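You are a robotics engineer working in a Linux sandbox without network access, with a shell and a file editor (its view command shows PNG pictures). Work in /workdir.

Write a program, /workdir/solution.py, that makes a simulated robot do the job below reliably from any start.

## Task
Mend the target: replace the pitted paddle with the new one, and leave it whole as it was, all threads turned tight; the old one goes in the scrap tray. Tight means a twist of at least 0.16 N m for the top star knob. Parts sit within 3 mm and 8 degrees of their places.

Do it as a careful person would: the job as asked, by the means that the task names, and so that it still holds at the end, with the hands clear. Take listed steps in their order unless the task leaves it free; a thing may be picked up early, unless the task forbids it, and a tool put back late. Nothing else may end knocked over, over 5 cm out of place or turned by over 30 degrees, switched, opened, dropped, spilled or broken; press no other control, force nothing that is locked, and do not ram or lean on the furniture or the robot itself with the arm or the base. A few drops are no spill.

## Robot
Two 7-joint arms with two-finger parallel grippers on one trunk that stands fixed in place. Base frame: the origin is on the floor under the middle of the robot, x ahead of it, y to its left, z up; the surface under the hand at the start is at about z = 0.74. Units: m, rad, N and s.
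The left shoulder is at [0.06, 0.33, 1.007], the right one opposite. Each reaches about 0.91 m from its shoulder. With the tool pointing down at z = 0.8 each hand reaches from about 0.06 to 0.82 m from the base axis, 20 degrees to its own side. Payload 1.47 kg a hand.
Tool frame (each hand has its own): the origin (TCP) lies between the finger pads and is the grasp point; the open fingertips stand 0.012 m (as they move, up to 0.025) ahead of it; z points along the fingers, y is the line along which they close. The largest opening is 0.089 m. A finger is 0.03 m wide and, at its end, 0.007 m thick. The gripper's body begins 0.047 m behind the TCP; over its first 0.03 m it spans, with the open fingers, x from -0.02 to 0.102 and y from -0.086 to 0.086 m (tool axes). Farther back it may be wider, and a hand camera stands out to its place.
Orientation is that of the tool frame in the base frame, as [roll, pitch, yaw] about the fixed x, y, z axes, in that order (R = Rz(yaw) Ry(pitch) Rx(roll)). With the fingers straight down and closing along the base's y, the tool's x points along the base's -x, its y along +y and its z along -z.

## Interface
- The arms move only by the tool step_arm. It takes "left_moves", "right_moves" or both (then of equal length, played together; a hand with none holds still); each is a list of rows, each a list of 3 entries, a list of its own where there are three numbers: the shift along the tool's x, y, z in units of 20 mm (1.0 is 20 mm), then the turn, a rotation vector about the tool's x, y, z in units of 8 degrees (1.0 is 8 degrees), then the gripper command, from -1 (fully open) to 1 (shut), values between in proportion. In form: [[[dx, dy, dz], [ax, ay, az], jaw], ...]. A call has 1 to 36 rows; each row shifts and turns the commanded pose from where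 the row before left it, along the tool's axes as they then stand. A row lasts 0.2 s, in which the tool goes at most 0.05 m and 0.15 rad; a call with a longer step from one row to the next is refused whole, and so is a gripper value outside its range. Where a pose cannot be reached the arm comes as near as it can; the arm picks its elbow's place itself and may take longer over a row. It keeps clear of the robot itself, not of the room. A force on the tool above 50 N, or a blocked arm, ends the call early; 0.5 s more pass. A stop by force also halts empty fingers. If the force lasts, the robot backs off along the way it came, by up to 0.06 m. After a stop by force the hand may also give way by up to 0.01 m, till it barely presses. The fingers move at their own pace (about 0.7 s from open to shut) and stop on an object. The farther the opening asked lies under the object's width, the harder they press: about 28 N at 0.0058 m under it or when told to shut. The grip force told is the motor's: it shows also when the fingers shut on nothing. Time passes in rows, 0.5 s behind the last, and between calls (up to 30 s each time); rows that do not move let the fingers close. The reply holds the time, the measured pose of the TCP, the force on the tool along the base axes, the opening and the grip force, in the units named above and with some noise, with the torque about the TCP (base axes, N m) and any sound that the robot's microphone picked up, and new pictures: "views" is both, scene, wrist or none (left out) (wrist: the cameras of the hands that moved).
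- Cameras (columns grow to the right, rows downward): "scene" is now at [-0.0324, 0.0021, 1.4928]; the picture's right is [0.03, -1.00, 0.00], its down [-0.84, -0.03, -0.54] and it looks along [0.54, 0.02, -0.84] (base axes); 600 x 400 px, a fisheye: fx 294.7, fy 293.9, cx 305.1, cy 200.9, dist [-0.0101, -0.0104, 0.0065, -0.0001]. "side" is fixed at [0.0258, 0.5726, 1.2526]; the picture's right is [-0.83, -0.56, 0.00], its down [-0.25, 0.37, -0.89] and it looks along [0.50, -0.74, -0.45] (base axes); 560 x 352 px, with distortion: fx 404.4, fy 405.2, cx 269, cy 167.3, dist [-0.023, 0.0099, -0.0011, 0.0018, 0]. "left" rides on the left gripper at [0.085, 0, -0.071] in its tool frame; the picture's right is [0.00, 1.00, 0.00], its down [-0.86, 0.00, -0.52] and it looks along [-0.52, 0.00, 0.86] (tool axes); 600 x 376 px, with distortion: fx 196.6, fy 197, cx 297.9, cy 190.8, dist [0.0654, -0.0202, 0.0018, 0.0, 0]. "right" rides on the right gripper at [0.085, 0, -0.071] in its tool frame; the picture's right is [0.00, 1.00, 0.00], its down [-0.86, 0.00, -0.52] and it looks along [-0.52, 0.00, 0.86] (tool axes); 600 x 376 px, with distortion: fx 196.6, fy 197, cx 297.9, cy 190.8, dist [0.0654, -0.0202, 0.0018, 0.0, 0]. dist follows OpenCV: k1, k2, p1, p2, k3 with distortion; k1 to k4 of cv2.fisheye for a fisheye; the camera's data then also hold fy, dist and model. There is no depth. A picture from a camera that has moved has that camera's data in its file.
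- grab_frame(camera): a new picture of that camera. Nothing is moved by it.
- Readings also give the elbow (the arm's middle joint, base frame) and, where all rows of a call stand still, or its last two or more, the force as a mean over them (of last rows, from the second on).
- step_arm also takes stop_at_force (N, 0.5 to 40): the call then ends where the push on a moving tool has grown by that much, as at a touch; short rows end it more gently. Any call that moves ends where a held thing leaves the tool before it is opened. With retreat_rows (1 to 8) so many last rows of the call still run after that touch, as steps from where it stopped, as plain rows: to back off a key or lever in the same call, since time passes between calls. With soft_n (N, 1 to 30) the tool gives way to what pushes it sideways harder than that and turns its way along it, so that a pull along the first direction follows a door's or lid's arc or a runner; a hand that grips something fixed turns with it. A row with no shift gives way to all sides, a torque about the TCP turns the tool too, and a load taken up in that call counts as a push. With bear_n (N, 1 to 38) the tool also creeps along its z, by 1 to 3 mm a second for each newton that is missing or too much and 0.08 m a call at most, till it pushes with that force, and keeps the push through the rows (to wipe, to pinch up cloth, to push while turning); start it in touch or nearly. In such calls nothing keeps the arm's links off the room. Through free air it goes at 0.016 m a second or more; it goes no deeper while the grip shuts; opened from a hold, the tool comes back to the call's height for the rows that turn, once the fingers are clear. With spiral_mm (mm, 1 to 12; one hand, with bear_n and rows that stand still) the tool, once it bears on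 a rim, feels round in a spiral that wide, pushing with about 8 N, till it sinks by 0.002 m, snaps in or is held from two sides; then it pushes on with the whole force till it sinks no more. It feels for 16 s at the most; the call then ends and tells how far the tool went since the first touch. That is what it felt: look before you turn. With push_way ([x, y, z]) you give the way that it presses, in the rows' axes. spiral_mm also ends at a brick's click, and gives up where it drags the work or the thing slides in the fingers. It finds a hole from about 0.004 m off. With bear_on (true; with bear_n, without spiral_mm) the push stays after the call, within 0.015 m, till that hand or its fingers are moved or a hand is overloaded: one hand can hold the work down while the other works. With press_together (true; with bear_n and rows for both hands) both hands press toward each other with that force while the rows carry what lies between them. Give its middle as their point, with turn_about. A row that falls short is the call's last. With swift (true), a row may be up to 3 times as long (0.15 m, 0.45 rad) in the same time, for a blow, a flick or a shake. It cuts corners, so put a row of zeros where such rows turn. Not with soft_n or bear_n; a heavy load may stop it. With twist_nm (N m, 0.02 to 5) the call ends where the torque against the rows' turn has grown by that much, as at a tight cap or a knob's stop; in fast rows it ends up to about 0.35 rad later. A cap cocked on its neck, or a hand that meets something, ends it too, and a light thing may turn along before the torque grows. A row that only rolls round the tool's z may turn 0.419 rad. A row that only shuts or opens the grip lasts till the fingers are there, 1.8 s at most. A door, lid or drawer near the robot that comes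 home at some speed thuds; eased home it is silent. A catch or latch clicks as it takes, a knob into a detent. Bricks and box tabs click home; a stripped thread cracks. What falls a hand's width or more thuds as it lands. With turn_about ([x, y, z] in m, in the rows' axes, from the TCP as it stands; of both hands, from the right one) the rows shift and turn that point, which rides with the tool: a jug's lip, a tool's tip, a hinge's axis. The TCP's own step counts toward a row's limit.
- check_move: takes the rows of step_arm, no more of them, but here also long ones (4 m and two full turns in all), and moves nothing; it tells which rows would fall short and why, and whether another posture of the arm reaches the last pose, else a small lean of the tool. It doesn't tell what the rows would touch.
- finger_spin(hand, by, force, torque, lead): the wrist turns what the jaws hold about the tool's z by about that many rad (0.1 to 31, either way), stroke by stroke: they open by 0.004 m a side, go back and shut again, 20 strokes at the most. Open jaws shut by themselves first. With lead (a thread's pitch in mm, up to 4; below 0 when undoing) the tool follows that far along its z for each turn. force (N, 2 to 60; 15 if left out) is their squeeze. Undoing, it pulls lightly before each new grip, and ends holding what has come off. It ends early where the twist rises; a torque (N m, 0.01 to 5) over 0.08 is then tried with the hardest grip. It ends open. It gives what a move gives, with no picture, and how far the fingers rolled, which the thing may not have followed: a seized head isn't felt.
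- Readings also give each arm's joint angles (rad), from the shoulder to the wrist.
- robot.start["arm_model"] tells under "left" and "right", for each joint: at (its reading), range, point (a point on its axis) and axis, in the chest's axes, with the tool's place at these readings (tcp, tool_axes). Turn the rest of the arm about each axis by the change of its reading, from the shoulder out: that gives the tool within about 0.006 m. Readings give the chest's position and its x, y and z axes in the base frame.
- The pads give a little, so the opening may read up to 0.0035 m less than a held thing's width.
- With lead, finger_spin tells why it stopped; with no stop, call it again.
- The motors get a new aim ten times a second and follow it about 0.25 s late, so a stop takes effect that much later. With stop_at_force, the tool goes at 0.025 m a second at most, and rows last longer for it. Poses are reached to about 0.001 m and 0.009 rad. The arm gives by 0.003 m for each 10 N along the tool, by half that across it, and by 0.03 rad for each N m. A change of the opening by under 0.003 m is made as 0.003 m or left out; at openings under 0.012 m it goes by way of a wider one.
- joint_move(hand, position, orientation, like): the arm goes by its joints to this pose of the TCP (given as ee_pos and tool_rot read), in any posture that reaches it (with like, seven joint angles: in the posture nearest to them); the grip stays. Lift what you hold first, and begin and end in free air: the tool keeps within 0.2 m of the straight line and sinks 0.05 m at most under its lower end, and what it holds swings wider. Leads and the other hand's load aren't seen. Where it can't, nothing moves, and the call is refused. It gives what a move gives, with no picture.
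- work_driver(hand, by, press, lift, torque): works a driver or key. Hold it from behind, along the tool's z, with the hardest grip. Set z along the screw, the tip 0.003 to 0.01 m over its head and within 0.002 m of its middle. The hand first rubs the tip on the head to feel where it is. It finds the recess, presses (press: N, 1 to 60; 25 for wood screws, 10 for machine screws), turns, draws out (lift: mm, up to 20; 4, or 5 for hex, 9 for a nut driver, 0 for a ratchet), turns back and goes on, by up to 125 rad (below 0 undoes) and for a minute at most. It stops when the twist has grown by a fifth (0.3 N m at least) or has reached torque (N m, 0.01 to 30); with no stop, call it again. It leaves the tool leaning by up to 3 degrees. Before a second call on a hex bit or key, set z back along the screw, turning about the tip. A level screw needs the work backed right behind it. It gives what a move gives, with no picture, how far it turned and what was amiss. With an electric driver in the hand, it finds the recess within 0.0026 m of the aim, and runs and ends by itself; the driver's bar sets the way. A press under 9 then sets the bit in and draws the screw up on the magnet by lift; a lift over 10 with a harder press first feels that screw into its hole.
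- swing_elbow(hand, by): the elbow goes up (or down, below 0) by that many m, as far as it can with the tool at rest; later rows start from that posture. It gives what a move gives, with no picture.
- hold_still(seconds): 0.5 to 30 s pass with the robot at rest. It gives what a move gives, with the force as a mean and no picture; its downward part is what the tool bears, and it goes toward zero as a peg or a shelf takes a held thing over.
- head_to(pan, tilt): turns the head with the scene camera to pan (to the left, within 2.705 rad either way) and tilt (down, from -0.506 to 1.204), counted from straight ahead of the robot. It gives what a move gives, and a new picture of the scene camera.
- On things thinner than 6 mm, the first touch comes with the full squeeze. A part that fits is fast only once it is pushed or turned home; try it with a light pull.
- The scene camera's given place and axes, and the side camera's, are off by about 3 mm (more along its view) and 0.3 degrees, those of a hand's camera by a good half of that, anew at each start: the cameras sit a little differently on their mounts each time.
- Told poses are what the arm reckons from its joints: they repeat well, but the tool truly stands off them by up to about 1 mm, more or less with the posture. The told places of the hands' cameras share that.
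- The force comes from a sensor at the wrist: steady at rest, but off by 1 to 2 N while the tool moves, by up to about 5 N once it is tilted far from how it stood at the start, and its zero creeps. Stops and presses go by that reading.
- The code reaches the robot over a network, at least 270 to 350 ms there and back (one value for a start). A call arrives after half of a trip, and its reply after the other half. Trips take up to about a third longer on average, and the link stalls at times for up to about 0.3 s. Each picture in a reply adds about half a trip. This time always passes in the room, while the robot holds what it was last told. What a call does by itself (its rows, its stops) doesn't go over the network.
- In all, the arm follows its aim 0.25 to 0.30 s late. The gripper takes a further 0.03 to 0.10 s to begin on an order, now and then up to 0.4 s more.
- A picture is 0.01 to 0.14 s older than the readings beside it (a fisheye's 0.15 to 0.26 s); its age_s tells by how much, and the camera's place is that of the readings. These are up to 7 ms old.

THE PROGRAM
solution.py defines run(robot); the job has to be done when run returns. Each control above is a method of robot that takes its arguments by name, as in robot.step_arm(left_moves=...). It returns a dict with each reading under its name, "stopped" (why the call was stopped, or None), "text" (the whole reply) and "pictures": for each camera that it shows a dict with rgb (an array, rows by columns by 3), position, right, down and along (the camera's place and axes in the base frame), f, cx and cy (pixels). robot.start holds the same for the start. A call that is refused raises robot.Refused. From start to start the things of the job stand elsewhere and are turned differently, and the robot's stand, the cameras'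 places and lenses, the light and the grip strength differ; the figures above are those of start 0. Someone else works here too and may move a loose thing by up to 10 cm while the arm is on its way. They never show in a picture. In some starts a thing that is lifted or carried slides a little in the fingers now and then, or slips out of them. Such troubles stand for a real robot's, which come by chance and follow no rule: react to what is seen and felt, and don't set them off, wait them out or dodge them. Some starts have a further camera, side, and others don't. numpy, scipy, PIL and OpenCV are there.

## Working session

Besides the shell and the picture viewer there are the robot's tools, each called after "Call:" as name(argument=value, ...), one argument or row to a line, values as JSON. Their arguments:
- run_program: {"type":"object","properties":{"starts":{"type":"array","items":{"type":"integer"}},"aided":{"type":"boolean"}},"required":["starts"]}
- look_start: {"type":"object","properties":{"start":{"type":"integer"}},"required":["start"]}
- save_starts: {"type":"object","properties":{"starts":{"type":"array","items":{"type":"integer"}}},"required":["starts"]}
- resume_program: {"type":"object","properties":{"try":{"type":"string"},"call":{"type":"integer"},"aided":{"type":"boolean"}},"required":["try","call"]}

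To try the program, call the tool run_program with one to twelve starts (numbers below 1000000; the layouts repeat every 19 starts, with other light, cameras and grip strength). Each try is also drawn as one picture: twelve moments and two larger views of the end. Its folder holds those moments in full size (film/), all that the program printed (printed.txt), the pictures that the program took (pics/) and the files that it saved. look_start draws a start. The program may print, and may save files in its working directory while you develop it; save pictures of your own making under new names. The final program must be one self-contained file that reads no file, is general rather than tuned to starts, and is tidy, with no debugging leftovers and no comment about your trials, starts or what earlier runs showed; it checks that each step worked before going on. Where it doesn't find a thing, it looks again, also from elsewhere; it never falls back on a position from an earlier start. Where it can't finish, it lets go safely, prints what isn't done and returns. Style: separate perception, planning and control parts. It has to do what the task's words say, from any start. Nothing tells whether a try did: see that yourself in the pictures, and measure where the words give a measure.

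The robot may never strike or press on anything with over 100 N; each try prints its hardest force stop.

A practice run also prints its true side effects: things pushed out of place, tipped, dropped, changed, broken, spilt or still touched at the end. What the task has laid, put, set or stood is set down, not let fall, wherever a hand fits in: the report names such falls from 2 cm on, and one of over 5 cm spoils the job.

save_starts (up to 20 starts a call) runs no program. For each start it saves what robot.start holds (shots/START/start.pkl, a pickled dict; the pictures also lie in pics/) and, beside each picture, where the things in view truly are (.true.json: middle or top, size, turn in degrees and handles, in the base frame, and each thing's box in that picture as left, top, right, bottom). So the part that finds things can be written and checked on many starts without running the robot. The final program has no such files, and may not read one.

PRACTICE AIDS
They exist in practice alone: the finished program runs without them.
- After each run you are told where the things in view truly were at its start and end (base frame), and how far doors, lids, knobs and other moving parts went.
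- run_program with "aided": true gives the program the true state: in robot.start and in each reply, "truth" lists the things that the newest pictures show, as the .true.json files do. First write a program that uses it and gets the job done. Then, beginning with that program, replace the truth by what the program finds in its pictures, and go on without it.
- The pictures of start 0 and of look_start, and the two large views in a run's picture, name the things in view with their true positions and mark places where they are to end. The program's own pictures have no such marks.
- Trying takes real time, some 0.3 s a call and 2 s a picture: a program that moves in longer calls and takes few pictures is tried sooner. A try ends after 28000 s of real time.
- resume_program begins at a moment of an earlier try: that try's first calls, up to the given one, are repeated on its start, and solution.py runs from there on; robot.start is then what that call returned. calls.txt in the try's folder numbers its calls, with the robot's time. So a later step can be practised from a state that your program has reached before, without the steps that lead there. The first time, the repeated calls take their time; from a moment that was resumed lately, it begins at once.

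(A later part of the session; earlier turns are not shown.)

```bash
cd /workdir; cat src/30_views.py src/35_fit.py src/40_search.py src/45_scene.py
```

```text
# ============================================================================
# Perception: pictures and their colours
# ============================================================================

# Hue, its tolerance, and the least saturation of each coloured material.
HUES = {"red": (0.5, 5, 0.40), "orange": (17, 5, 0.42), "wood": (31.5, 4, 0.25),
        "brass": (40, 5, 0.45), "yellow": (46.5, 4, 0.45)}


def ramp(values, zero, one):
    return np.clip((values - zero) / (one - zero), 0.0, 1.0)


def sample(image, pixels):
    """Bilinear samples of an image at an array of pixels."""
    flat = np.asarray(pixels, np.float32).reshape(-1, 2)
    count = len(flat)
    flat = np.vstack([flat, np.zeros((-count % 1024 or 1024, 2), np.float32)]).reshape(-1, 1024, 2)
    values = cv2.remap(image, flat, None, cv2.INTER_LINEAR)
    return values.reshape(-1, *image.shape[2:])[:count].reshape(*pixels.shape[:-1], *image.shape[2:])


def without_cast(rgb):
    """The picture balanced so that its commonest light colour is grey."""
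    colours = rgb[::4, ::4].reshape(-1, 3)
    logs = np.log(colours[(colours.mean(1) > 50) & (colours.max(1) < 250)] + 4.0)
    chroma, cast = logs - logs.mean(1, keepdims=True), np.zeros(3)
    for width in (0.15, 0.1, 0.06, 0.04):
        weights = np.exp(-0.5 * np.sum((chroma - cast) ** 2, 1) / width ** 2) + 1e-12
        cast = weights @ chroma / weights.sum()
    return (rgb / np.exp(cast)).astype(np.float32)


def first_hit(bodies, eye, points):
    """Range and tint of what the eye meets first on its way through each point."""
    ranges, tints = np.full(len(points), np.inf), np.full(len(points), "", dtype="U8")
    for body in bodies:
        back = inv(body.pose)
        origin = carry(back, eye)
        rays = unit(carry(back, points) - origin)
        near = np.linalg.norm(np.cross(rays, body.shape.middle - origin), axis=1) < body.shape.radius
        if near.any():
            reach, tint = body.shape.cast(origin, rays[near])
            closer = reach < ranges[near]
            index = np.flatnonzero(near)[closer]
            ranges[index], tints[index] = reach[closer], tint[closer]
    return ranges, tints


def camera_pose(picture):
    pose = shift(*picture["position"])
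    axes = np.column_stack([picture[key] for key in ("right", "down", "along")])
    pose[:3, :3] = Rotation.from_matrix(axes).as_matrix()
    return pose


class View:
    """One picture with its camera, and the hand that carries the camera, if any."""

    def __init__(self, picture, mount=np.eye(4), hand=None):
        self.rgb = without_cast(np.asarray(picture["rgb"], np.float32))
        self.pose = camera_pose(picture) @ mount
        self.focal = np.array([picture["f"], picture.get("fy", picture["f"])])
        self.centre = np.array([picture["cx"], picture["cy"]])
        self.dist = np.r_[np.asarray(picture.get("dist", []), float), np.zeros(5)]
        self.fisheye = picture.get("model") == "fisheye"
        self.hands = [] if hand is None else [hand]
        self.rgb *= 128 / self.table_brightness()
        self.smooth = cv2.GaussianBlur(np.dstack([self.rgb, 400 * (self.rgb.mean(2) / 255) ** 2]), (0, 0), 0.6)

    @property
    def eye(self):
        return self.pose[:3, 3]

    def stretch(self, r):
        """How much the lens scales a ray that runs r off its axis for each unit along it."""
        k = self.dist
        if self.fisheye:
            a2 = np.arctan(r) ** 2
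            return np.arctan(r) * (1 + a2 * (k[0] + a2 * (k[1] + a2 * (k[2] + a2 * k[3])))) / r
        return 1 + r * r * (k[0] + r * r * (k[1] + r * r * k[4]))

    def project(self, points, camera=None):
        """Pixels of points in the base frame; points that the camera cannot see land far outside."""
        local = carry(inv(self.pose if camera is None else camera), points)
        depth = np.maximum(local[..., 2], 1e-6)
        x, y = local[..., 0] / depth, local[..., 1] / depth
        r = np.clip(np.hypot(x, y), 1e-9, 100)
        scale = self.stretch(r)
        u, v = x * scale, y * scale
        if not self.fisheye:
            p, q = self.dist[2:4]
            u, v = u + 2 * p * x * y + q * (r * r + 2 * x * x), v + p * (r * r + 2 * y * y) + 2 * q * x * y
        return np.where((r < 1.75)[..., None], np.stack([u, v], -1) * self.focal + self.centre, -1000.0)

    def inside(self, pixels, margin=2):
        rows, columns = self.rgb.shape[:2]
        return np.all((pixels > margin) & (pixels < np.array([columns, rows]) - 1 - margin), -1)

    def table_brightness(self):
        pixels = self.project(np.mgrid[0.25:0.65:0.01, -0.5:0.3:0.01, TABLE:TABLE:1j].reshape(3, -1).T)
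        colours = sample(self.rgb, pixels[self.inside(pixels)])
        grey = colours.mean(1)[np.ptp(colours, axis=1) < 0.15 * colours.mean(1)]
        if len(grey) < 30:
            grey = self.rgb.mean(2)
        return np.median(grey[grey > 0.6 * np.percentile(grey, 80)])

    def likeness(self, tint):
        """For each pixel, from 0 to 1, how much it looks like that material."""
        rgb = self.smooth[..., :3]
        red, green, blue = np.moveaxis(rgb, 2, 0)
        value = rgb.max(2) / 128
        saturation = np.ptp(rgb, axis=2) / (rgb.max(2) + 8)
        if tint == "black":
            return ramp(value, 0.68, 0.55) * ramp(saturation, 0.3, 0.2)
        if tint == "table":
            steepness = ndimage.gaussian_gradient_magnitude(value, 1.0)
            return (ramp(value, 0.55, 0.65) * ramp(value, 1.55, 1.4) * ramp(saturation, 0.17, 0.11)
                    * ramp(steepness, 0.03, 0.018))
        hue, tolerance, least = HUES[tint]
        off = np.abs(np.degrees(np.arctan2(3 ** 0.5 * (green - blue), 2 * red - green - blue)) - hue)
        return ramp(off, 1.6 * tolerance, tolerance) * ramp(saturation, 0.6 * least, least)

    def clear_of(self, bodies):
        """1 where the picture shows neither the hand nor one of the bodies, else 0."""
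        rows, columns = self.rgb.shape[:2]
        flat = (np.mgrid[1:rows:3, 1:columns:3][::-1].transpose(1, 2, 0) - self.centre) / self.focal
        radii = np.linspace(1e-6, 1.75, 100)
        seen = np.linalg.norm(flat, axis=2, keepdims=True) + 1e-9
        rays = np.dstack([flat / seen * np.interp(seen, radii * self.stretch(radii), radii), np.ones_like(seen)])
        ranges, _ = first_hit(self.hands + list(bodies), self.eye, carry(self.pose, rays.reshape(-1, 3)))
        clear = np.isinf(ranges).reshape(seen.shape[:2]).astype(np.float32)
        return cv2.erode(cv2.resize(clear, (columns, rows), interpolation=cv2.INTER_NEAREST), np.ones((7, 7)))


# ============================================================================
# Perception: shapes fitted to the edges in the pictures
# ============================================================================

# For each tint, the mix of red, green, blue and linear brightness in which it stands out from what is around it.
CONTRAST = {"orange": (1, -1, 0, 0), "red": (1, -1, 0, 0), "yellow": (0.3, 0.7, -1, 0), "brass": (0.7, 0.3, -1, 0),
            "wood": (1, 0, -1, 0), "black": (0, 0, 0, -1), "bore": (0, 0, 0, -1),
            "steel": (0.33, 0.34, 0.33, 0), "white": (0.33, 0.34, 0.33, 0)}
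EITHER_WAY = ("steel", "white")
NUDGES = np.array([1e-4] * 3 + [0.02] * 3)


class Edges:
    """The visible outline of one body in one view, and where the picture shows it."""

    def __init__(self, view, body, others, span):
        eye, pixel = view.eye, 1.0 / view.focal[0]
        local, outward, tint = body.shape.outline(carry(inv(body.pose), eye), 2.0 * pixel)
        points, outward = carry(body.pose, local), outward @ body.pose[:3, :3].T
        distance = np.linalg.norm(points - eye, axis=1)
        step = outward * (distance * pixel)[:, None]
        keep = view.inside(view.project(points), span + 2)
        tint, points, distance, step = (a[keep] for a in (tint, points, distance, step))
        bodies = [body] + others + view.hands
        _, inner = first_hit(bodies, eye, points - 0.3 * step)
        behind, outer = first_hit(bodies, eye, points + 1.2 * step)
        front, _ = first_hit(bodies, eye, points)
        keep = (inner == tint) & (outer != tint) & (behind > distance - 0.004) & (front > distance - 0.004)
        self.points, self.tint, step = points[keep], tint[keep], step[keep]
        pixels = view.project(self.points)
        along = view.project(self.points + np.cross(step, unit(self.points - eye))) - pixels
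        self.normal = unit(along[:, ::-1] * (1, -1))
        self.normal *= np.sign(np.sum(self.normal * (view.project(self.points + step) - pixels), 1))[:, None]
        self.view, self.pixels, self.span = view, pixels, span
        self.offset, self.strength = self.search() if len(pixels) else (np.zeros(0), np.zeros(0))

    def search(self):
        """The nearest clear edge along each normal, and how strong it is."""
        at = np.arange(-np.ceil(self.span) - 1.0, np.ceil(self.span) + 1.01, 0.5)
        line = self.pixels[:, None] + at[:, None] * self.normal[:, None]
        side = (self.normal[:, ::-1] * (1, -1))[:, None]
        colours = sum(sample(self.view.smooth, line + k * side) for k in (-0.8, 0.0, 0.8)) / 3
        profile = np.einsum("nkc,nc->nk", colours, np.array([CONTRAST[t] for t in self.tint]))
        slope, at = profile[:, :-2] - profile[:, 2:], at[2:-2]
        slope = np.where(np.isin(self.tint, EITHER_WAY)[:, None], np.abs(slope), slope)
        left, middle, right = slope[:, :-2], slope[:, 1:-1], slope[:, 2:]
        peaks = np.where((middle >= left) & (middle > right), middle, 0.0)
        best = np.argmax(peaks * np.exp(-0.5 * (at / (0.7 * self.span)) ** 2), 1)
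        rows = np.arange(len(best))
        a, b, c = left[rows, best], middle[rows, best], right[rows, best]
        fine = np.clip(0.25 * (a - c) / np.minimum(a - 2 * b + c, -1e-6), -0.25, 0.25)
        return at[best] + fine, np.maximum(peaks[rows, best], 0.0)

    @property
    def trust(self):
        return np.where(np.isin(self.tint, EITHER_WAY), 0.25, 1.0)

    @property
    def weight(self):
        clear = self.strength ** 2 / (self.strength ** 2 + 6.0 ** 2)
        return self.trust * clear / (1 + (self.offset / max(0.35 * self.span, 0.5)) ** 2)

    def slopes(self, frame):
        """How the outline's pixels move along their normals as the body moves along and about a frame's axes."""
        moved = [carry(frame @ twist(nudge) @ inv(frame), self.points) for nudge in np.diag(NUDGES)]
        return np.sum((self.view.project(np.array(moved)) - self.pixels) * self.normal, 2).T / NUDGES


class Guess(Body):
    """A body whose pose is uncertain by so many millimetres and degrees, along and about the given axes."""

    def __init__(self, shape, pose, spread, axes=np.eye(4)):
        super().__init__(shape, pose)
        self.first, self.frame = pose, axes.copy()
        self.frame[:3, 3] = pose[:3, 3]
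        self.spread = np.array(spread, float) * [1e-3, 1e-3, 1e-3, 1, 1, 1]
        self.moved = np.zeros(6)

    def move(self, step):
        self.moved += step
        self.pose = self.frame @ twist(self.moved) @ inv(self.frame) @ self.first


def fit(views, guesses, others=(), spans=(6, 4, 3, 2, 1.5, 1.5), mount=None):
    """Moves the guesses till their outlines lie on the views' edges.

    With mount, a guess of the camera's place on its hand, the views' cameras are moved along with it."""
    unknowns = list(guesses) + ([mount] if mount else [])
    stiffness = np.concatenate([guess.spread for guess in unknowns]) ** -2.0
    for span in spans:
        matrix, pull = np.diag(stiffness), -stiffness * np.concatenate([guess.moved for guess in unknowns])
        for view in views:
            for index, guess in enumerate(guesses):
                edges = Edges(view, guess, [g for g in guesses if g is not guess] + list(others), span)
                slopes = np.zeros((len(edges.offset), len(stiffness)))
                slopes[:, 6 * index:6 * index + 6] = edges.slopes(shift(*guess.place - guess.frame[:3, 3]) @ guess.frame)
                if mount:
                    slopes[:, -6:] = -edges.slopes(view.pose)
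                matrix += slopes.T @ (slopes * edges.weight[:, None])
                pull += slopes.T @ (edges.offset * edges.weight)
        before = mount.pose if mount else None
        for guess, step in zip(unknowns, np.linalg.solve(matrix, pull).reshape(-1, 6)):
            guess.move(step)
        for view in views if mount else ():
            view.pose = view.pose @ inv(before) @ mount.pose


def agreement(views, body, others=()):
    """The share of a body's visible outline that lies on clear edges in the views, and how long that outline is."""
    edges = [Edges(view, body, list(others), 2.5) for view in views]
    matched = sum(e.trust @ (ramp(e.strength, 1.5, 4.0) * ramp(np.abs(e.offset), 1.8, 0.9)) for e in edges)
    length = sum(e.trust.sum() for e in edges)
    return matched / max(length, 8.0), length


# ============================================================================
# Perception: the search for things on the table
# ============================================================================

WORK_AREA = (0.12, 0.86), (-0.72, 0.40)


class Plan:
    """A grid over a part of the table, onto which the views are projected."""

    def __init__(self, views, known, area=WORK_AREA, cell=0.003):
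        self.views, self.cell = views, cell
        self.clear = [view.clear_of(known) for view in views]
        self.corner = np.array([area[0][0], area[1][0]])
        self.grid = np.dstack(np.meshgrid(*(np.arange(*span, cell) for span in area), indexing="ij"))

    def layers(self, tint, heights):
        """For each height, how well all the views that see a cell agree that it is of that tint."""
        images = [np.dstack([view.likeness(tint), clear]) for view, clear in zip(self.views, self.clear)]
        result = {}
        for height in heights:
            points = np.dstack([self.grid, np.full(self.grid.shape[:2], height)])
            total, count = 0.0, 0.0
            for view, image in zip(self.views, images):
                likeness, clear = np.moveaxis(sample(image, view.project(points)), 2, 0)
                total, count = total + clear * np.log(0.08 + 0.92 * likeness), count + clear
            needed = min(len(self.views), 2) - 0.5
            result[height] = np.where(count > needed, np.exp(total / np.maximum(count, 0.5)), 0.08).astype(np.float32)
        return result

    def cells(self, points):
        cells = np.round((np.asarray(points)[..., :2] - self.corner) / self.cell).astype(int)
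        return tuple(np.moveaxis(np.clip(cells, 0, np.array(self.grid.shape[:2]) - 1), -1, 0))

    def search(self, marks, rests, period, count):
        """The likeliest poses, best first, of a thing that lies in one of its rests; marks are its coloured parts."""
        probes = [[probe for mark in marks for probe in self.probes(mark, rest)] for rest in rests]
        border = int(max(np.abs(point[:2]).max() for each in probes for _, point, _ in each) * 1.5 / self.cell) + 1
        layers = {}
        for tint in {tint for tint, _, _ in probes[0]}:
            heights = {point[2] for each in probes for other, point, _ in each if other == tint}
            layers[tint] = {h: np.pad(layer, border) for h, layer in self.layers(tint, heights).items()}
        rows, columns = self.grid.shape[:2]
        found = []
        for rest, each in zip(rests, probes):
            for yaw in np.arange(0, period, 10):
                score, spin = np.zeros((rows, columns), np.float32), turn(Z, yaw)[:2, :2]
                for tint, point, weight in each:
                    i, j = np.round(spin @ point[:2] / self.cell).astype(int) + border
                    score += weight * layers[tint][point[2]][i:i + rows, j:j + columns]
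                best = np.unravel_index(score.argmax(), score.shape)
                found.append((score[best] / len(marks), level(*self.grid[best], 0, yaw) @ rest))
        poses = []
        for score, pose in sorted(found, key=lambda entry: -entry[0]):
            if score > 0.1 and all(gap(pose, other)[0] > 0.02 or gap(pose, other)[1] > 25 for other in poses):
                poses.append(pose)
        return poses[:count]

    @staticmethod
    def probes(mark, rest):
        """Tint, place and weight of points within a mark, which count for it, and beside it, which count against."""
        spacing = mark.shape.radius / 8
        within = np.vstack([p.middle + 0.9 * (p.skin(spacing) - p.middle) for p in mark.shape.prisms])
        within = carry(rest @ mark.pose, within)
        ring = (0.005 + 0.4 * spacing) * np.array([turn(Z, a)[:3, 0] for a in range(0, 360, 45)])
        beside = (within[:, None] + ring).reshape(-1, 3)
        apart, _ = KDTree(within[:, :2]).query(beside[:, :2])
        beside = beside[apart > 0.85 * np.linalg.norm(ring[0])]
        probes = []
        for points, weight in ((within, 1.0), (beside, -0.7)):
            points = points[np.random.default_rng(0).permutation(len(points))[:50]]
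            points[:, 2] = np.round(points[:, 2] / 0.005) * 0.005
            probes += [(mark.shape.tints[0], point, weight / len(points)) for point in points]
        return probes


# ============================================================================
# Perception: what is believed about the scene
# ============================================================================

FURNITURE = ("stand", "block", "tray")
BELIEVED = 0.55


class Scene:
    """Where the things are, which parts are on the post, and where the table is bare."""

    def __init__(self):
        self.things, self.stack = {}, list(SEATS)
        self.seats = dict(SEATS)
        self.mount = np.eye(4)
        self.plan, self.bare = None, None

    def pose(self, name):
        return self.things[name].pose

    def besides(self, *names):
        return [body for name, body in self.things.items() if name not in names]

    def seat(self, name):
        return self.pose("stand") @ self.seats[name]

    def post(self, height):
        """The point on the post's axis at a height over the table."""
        return carry(self.pose("stand"), (0, 0, height))

    def riders(self, stand):
        """The parts on the post, as they would be with the stand at that pose."""
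        if "stand" not in self.things:
            return {part: Body(KINDS[part].shape, stand @ self.seats[part]) for part in self.stack}
        moved = stand @ inv(self.pose("stand"))
        return {part: Body(KINDS[part].shape, moved @ self.pose(part)) for part in self.stack}

    def put(self, name, pose):
        """Records a thing's pose; what is on the post goes with the stand."""
        if name == "stand":
            self.things.update(self.riders(pose))
        elif name not in FURNITURE:
            if KINDS[name].reversible and tilt(pose) > 90:
                pose = pose @ turn(X, 180)
            local = carry(inv(self.pose("stand")), pose[:3, 3])
            self.stack = [part for part in self.stack if part != name]
            if np.hypot(*local[:2]) < 0.005 and 0.04 < local[2] < POST_TOP + KNOB_HALF and tilt(pose) < 15:
                self.stack.append(name)
        self.things[name] = Body(KINDS[name].shape, pose)

    def around(self, name, pose):
        """The other things, as they would stand if this one were at that pose."""
        if name != "stand":
            return self.besides(name)
        return self.besides(name, *self.stack) + list(self.riders(pose).values())

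    def refine(self, name, pose, views, reach=1.0):
        """A pose fitted to the views from a first guess, and how well it agrees with them."""
        if name in FURNITURE:
            spread = (4 * reach, 4 * reach, 0.2, 0.05, 0.05, 4 * reach)
        elif np.linalg.norm(pose[:2, 3] - self.post(0)[:2]) < 0.005:
            pose = level(*self.post(pose[2, 3] - TABLE), heading(pose))
            spread = (0.7, 0.7, 2 * reach, 2, 2, 5 * reach)
        else:
            spread = np.array([3, 3, 2, 3, 3, 5]) * reach
        spans = (8, 6, 4, 3, 2, 1.5, 1.5) if reach > 1 else (4, 3, 2, 1.5, 1.5)
        results = []
        for phase in (0, 20, 40) if name == "knob" else (0,):
            guess = Guess(KINDS[name].shape, pose @ turn(Z, phase), spread)
            fit(views, [guess], self.around(name, pose), spans)
            results.append((guess.pose, agreement(views, guess, self.around(name, guess.pose))[0]))
        return max(results, key=lambda result: result[1])

    def confirm(self, name, views):
        """Whether the views show a thing near where it is believed to be; if so, its pose is brought up to date."""
        for reach in (1.0, 2.5):
            pose, share = self.refine(name, self.pose(name), views, reach)
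            if share > BELIEVED + 0.05 * (reach > 1):
                self.put(name, pose)
                return True
        return False

    def has_left(self, name, view):
        """Whether a view shows clearly that a thing is no longer where it was."""
        _, length = agreement([view], self.things[name], self.besides(name))
        return length > 60 and self.refine(name, self.pose(name), [view])[1] < 0.45

    def candidates(self, name, views, area=WORK_AREA):
        """Poses at which the views' colours suggest the thing to be."""
        kind, riders = KINDS[name], self.stack if name == "stand" else []
        marks = [Body(kind.mark, np.eye(4))]
        marks += [Body(KINDS[part].mark, self.seats[part]) for part in riders if KINDS[part].mark.tints[0] in HUES]
        known = self.besides(name, "block", "tray", *riders)
        return Plan(views, known, area).search(marks, kind.rests, kind.period, 5)

    def choose(self, name, poses, views):
        """Takes the pose that fits the views best, if it fits well."""
        if name == "block":
            poses = [pose @ turn(Z, half_turn) for pose in poses for half_turn in (0, 180)]
        pose, share = max((self.refine(name, pose, views, 2.5) for pose in poses),
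                          key=lambda result: result[1], default=(None, 0.0))
        if share > BELIEVED:
            self.put(name, pose)
        return share > BELIEVED

    def calibrate(self, views):
        """Fits the stand and its parts together with the camera's place on the hand, from views all round them."""
        stand = Guess(KINDS["stand"].shape, self.pose("stand"), (5, 5, 0.3, 0.05, 0.05, 3))
        parts = {name: Guess(KINDS[name].shape, self.pose(name), (4, 4, 1, 1, 2, 4)) for name in self.stack}
        mount = Guess(None, self.mount, (1.5, 1.5, 2, 0.2, 0.2, 0.2))
        fit(views, [stand, *parts.values()], self.besides("stand", *parts), (8, 6, 4, 3, 2, 1.5, 1.5), mount)
        if agreement(views, stand, parts.values())[0] < 0.8:
            return False
        self.mount = mount.pose
        self.put("stand", stand.pose)
        for name, part in parts.items():
            self.put(name, part.pose)
        return True

    def grip_on(self, name, view, tool, grip):
        """A held part's pose in the tool's frame, fitted from how it lay there before; None if it isn't seen there."""
        results = []
        for pitch, sunk in ((0, 0), (0, 0.004), (10, 0), (-10, 0), (20, 0.003), (-20, 0.003)):
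            start = tool @ shift(*grip[:3, 3] + sunk * Z) @ turn(Y, pitch) @ shift(*-grip[:3, 3]) @ grip
            for phase in (0, 20, 40) if name == "knob" else (0,):
                guess = Guess(KINDS[name].shape, start @ turn(Z, phase), (2, 0.6, 3, 0.5, 3, 3), tool)
                fit([view], [guess], self.besides(name), (5, 4, 3, 2, 1.5, 1.5))
                share = agreement([view], guess, self.besides(name))[0]
                results.append((share - 0.003 * abs(pitch) - 10 * sunk, inv(tool) @ guess.pose))
            share, best = max(results, key=lambda result: result[0])
            if share > 0.75:
                break
        return best if share > 0.45 else None

    def map_table(self, views):
        self.plan = Plan(views, self.besides("block", "tray"))
        self.bare = self.plan.layers("table", [TABLE])[TABLE] > 0.45

    def mark_clutter(self, view, held):
        """Strikes from the bare table what one more view shows to be covered."""
        pixels = view.project(np.dstack([self.plan.grid, np.full(self.bare.shape, TABLE)]))
        covered = view.clear_of(self.besides("block", "tray") + [held]) * (1 - view.likeness("table"))
        self.bare &= ~ndimage.binary_opening(sample(covered, pixels) > 0.7, iterations=2)
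```

```bash
cd /workdir; cat dev/shim.py; cat dev/pv.py; ls runs/012_start0; wc runs/012_start*/trace.txt
```

```text
# ---------------- dev shim (never in the final file) ----------------
import pickle as _pk, traceback as _tb, time as _tm, sys as _sys, builtins as _bi
np.set_printoptions(precision=4, suppress=True, linewidth=220)
_LOG = open('trace.txt', 'w', buffering=1); _STATE = {'t': 0.0, 'truth': {}}
def _say(*a): _bi.print('%6.1f' % _STATE['t'], *a, file=_LOG)
def print(*a):
    _say('PRINT', *a); _bi.print('%.0f' % _STATE['t'], *a)
class _Rec:
    def __init__(s, r):
        s._r = r; s.start = r.start; s.Refused = r.Refused; s._f = open('rec.pkl', 'wb'); _pk.dump(('start', {}, r.start), s._f); s._n = 0
    def __getattr__(s, name):
        def call(**kw):
            s._n += 1
            try: rep = getattr(s._r, name)(**kw)
            except s.Refused as e:
                _pk.dump((name, kw, str(e)), s._f); _say('REFUSED', name, e); raise
            _pk.dump((name, kw, rep), s._f); s._f.flush()
            _STATE['t'] = rep.get('time_s', _STATE['t'])
            if name == 'grab_frame':
                _STATE['truth'] = [t for t in rep.get('truth', []) if 'centre' in t and 'yaw' in t]
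            else:
                h = 'left' if 'left_moves' in kw or kw.get('hand') == 'left' else 'right'
                who = [f.name for f in _tb.extract_stack()[:-1] if f.name not in ('call', 'follow', 'run', 'attempt', 'do', '<lambda>', '<module>', 'run_path', '_run_code', '_run_module_code', '_run_module_as_main', 'wrapped', '_main')][-3:]
                opts = {k: v for k, v in kw.items() if not k.endswith('moves') and k not in ('push_way', 'position', 'orientation', 'like', 'hand')}
                extra = ' / '.join(l for l in rep['text'].split('\n') if not l.startswith(('left_', 'right_', 'chest', 'head', 'truth', 'time', 'left j', 'right j')))
                _say('#%d' % s._n, '.'.join(who), h[0], len(kw.get(h + '_moves', [])), opts or '', np.array(rep[h + '_ee_pos']), 'F', rep[h + '_contact_force'], 'Tz', rep[h + '_ft_torque'][2], 'w', rep[h + '_grip_width'], extra[:130].replace('stopped in row', 'STOP').replace('the force on the tool changed by as much as was asked; the commanded pose now lies on', 'force'))
            return rep
        return call
_NAMES = {'stand': 'target stand', 'block': 'wooden peg block', 'tray': 'scrap tray', 'knob': 'top star knob', 'upper sleeve': 'brass sleeve', 'lower sleeve': 'brass sleeve'}
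def _err(name, pose):
    c = carry(pose, (0.0405, 0, 0) if is_paddle(name) else (0, 0, {'stand': 0.086, 'block': 0.025, 'tray': 0.015}.get(name, 0)))
    T = [t for t in _STATE['truth'] if t['name'] == _NAMES.get(name, name)]
    if not T: return 'at %s yaw %.1f tilt %.1f' % (pose[:3, 3], heading(pose), tilt(pose))
    t = min(T, key=lambda t: np.linalg.norm(c - t['centre']))
    return 'at %s err %s yaw %.1f/%.0f tilt %.1f/%.0f' % (pose[:3, 3].round(3), ((c - t['centre']) * 1000).round(1), heading(pose), t['yaw'], tilt(pose), t['tilt'])
def _hook(cls, meth, after):
    f = getattr(cls, meth)
    def wrapped(*a, **k):
        r = f(*a, **k); after(r, *a); return r
    setattr(cls, meth, wrapped)
_hook(Scene, 'refine', lambda r, s, name, pose, views, *x: _say('   refine', name, len(views), '%.2f' % r[1], _err(name, r[0])))
_hook(Scene, 'calibrate', lambda r, s, v: _say('   calibrate', r, untwist(s.mount) * [1e3, 1e3, 1e3, 1, 1, 1], *['\n          %s %s' % (n, _err(n, s.pose(n))) for n in ['stand'] + s.stack]))
_hook(Scene, 'grip_on', lambda r, s, name, view, tool, grip: _say('   grip_on', name, 'NONE' if r is None else 'change %s share %.2f %s' % (np.r_[(r - grip)[:3, 3] * 1000, untwist(r @ inv(grip))[3:]].round(1), agreement([view], Body(KINDS[name].shape, tool @ r), s.besides(name))[0], _err(name, tool @ r))))
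_hook(Job, 'planned_grasp', lambda r, s, name: _say('   grasp', name, 'cost %.1f open %.3f' % (s.grasp.cost, s.grasp.opening), s.grasp.local[:3, 3], 'yaw %.0f' % wrist_yaw(r), 'room %.4f' % clearance(r, s.grasp.opening, s.scene.besides(name))))
_hook(Job, 'attempt', lambda r, s, title, step: _say('=====', title, r))
_main = run
def run(robot):
    t0 = _tm.process_time()
    _main(_Rec(robot)); _say('END cpu %.0f' % (_tm.process_time() - t0))
import pickle, glob, json, sys, os, time
from PIL import Image
for f in sorted(glob.glob('/workdir/src/*.py')):
    exec(compile(open(f).read(), f, 'exec'), globals())
np.set_printoptions(precision=3, suppress=True, linewidth=200)
def tool_of(st, h):
    T = np.eye(4); T[:3, :3] = Rotation.from_euler('xyz', st[h + '_tool_rot']).as_matrix(); T[:3, 3] = st[h + '_ee_pos']; return T
def mkview(pic, st, c, mount=np.eye(4)):
    v = View(pic, mount, Body(hand_shape(st[c + '_grip_width']), tool_of(st, c))) if c in ('left', 'right') else View(pic)
    v.cam = c; return v
def old_log(d):
    out = []
    for e in pickle.load(open(d + '/log.pkl', 'rb')):
        v = mkview(e['pictures'][e['cam']], e['state'], e['cam']); v.tag = e['tag']; v.truth = e.get('truth', []); out.append(v)
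    return out
def start_views(n):
    s = pickle.load(open(f'/workdir/shots/{n}/start.pkl', 'rb'))
    return {c: mkview(p, s, c) for c, p in s['pictures'].items()}
def draw(view, bodies, crop=None, sc=4, pad=12, others=(), size=None):
    E = [Edges(view, b, [o for o in bodies if o is not b] + list(others), 2) for b in bodies]
    px = np.vstack([e.pixels for e in E])
    if crop is None:
        c = view.project(np.vstack([carry(b.pose, b.shape.corners) for b in bodies])); c = c[c[:, 0] > -999]
        crop = np.r_[np.clip(c.min(0) - pad, 0, [590, 366]), np.maximum(c.max(0) + pad, 10)].astype(int) if len(c) else (0, 0, 600, 376)
    x0, y0, x1, y1 = crop
    if size: sc = size / max(min(x1, 600) - x0, min(y1, 400) - y0)
    im = cv2.resize(np.clip(view.rgb[y0:y1, x0:x1], 0, 255).astype(np.uint8), None, fx=sc, fy=sc, interpolation=cv2.INTER_CUBIC)
    for q in px:
        c = ((q - (x0, y0) + 0.5) * sc - 0.5)
        cv2.circle(im, (int(round(c[0])), int(round(c[1]))), 1 if sc > 2.5 else 0, (0, 255, 0), -1)
    return im
def label(im, text):
    im = np.ascontiguousarray(im); cv2.putText(im, text, (2, 12), cv2.FONT_HERSHEY_SIMPLEX, 0.42, (255, 255, 0), 1); return im
def sheet(ims, cols, name='/workdir/pics/m.png'):
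    w = max(i.shape[1] for i in ims); h = max(i.shape[0] for i in ims)
    W = np.zeros((h * ((len(ims) + cols - 1) // cols), w * min(cols, len(ims)), 3), np.uint8)
    for k, i in enumerate(ims): W[(k // cols) * h:(k // cols) * h + i.shape[0], (k % cols) * w:(k % cols) * w + i.shape[1]] = i
    Image.fromarray(W).save(name); print(W.shape)
def truth_bodies(T):
    out = {}
    for t in T:
        if 'centre' not in t or 'yaw' not in t: continue
        n, c, yaw = t['name'], np.array(t['centre']), t['yaw']
        if n == 'target stand': out['stand'] = Body(STAND, level(c[0], c[1], TABLE, yaw))
        elif n == 'wooden peg block': out['block'] = Body(BLOCK, level(c[0], c[1], TABLE, yaw))
        elif n == 'scrap tray': out['tray'] = Body(TRAY, level(c[0], c[1], TABLE, yaw))
        elif n == 'top star knob': out['knob'] = Body(KNOB, level(*c, yaw))
        elif n == 'brass sleeve': out['lower' if abs(c[2] - 0.813) < 0.003 else 'sleeve'] = Body(SLEEVE, level(*c, yaw))
        elif n.endswith('paddle'):
            k = n.split()[0]; flat = t['tilt'] > 45
            if c[2] > 0.78: pitch = t['tilt']
            else: pitch = (-7 if t['tilt'] > 5.5 else 4) if not flat else (5.7 if c[2] < 0.75 else -7)
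            out[k] = Body({'white': WHITE_PADDLE, 'yellow': YELLOW_PADDLE}.get(k, ORANGE_PADDLE), level(*c, yaw) @ turn(Y, pitch) @ shift(-0.0405) @ turn(X, 90 if flat else 0))
    return out
def err(a, b, period=360):
    return np.r_[(a[:3, 3] - b[:3, 3]) * 1000, (heading(a) - heading(b) + period / 2) % period - period / 2].round(1)
calls.txt
film
film.png
pics
printed.txt
rec.pkl
solution.py
trace.txt
  318  5769 33036 runs/012_start0/trace.txt
  331  6184 35370 runs/012_start4/trace.txt
  649 11953 68406 total
```

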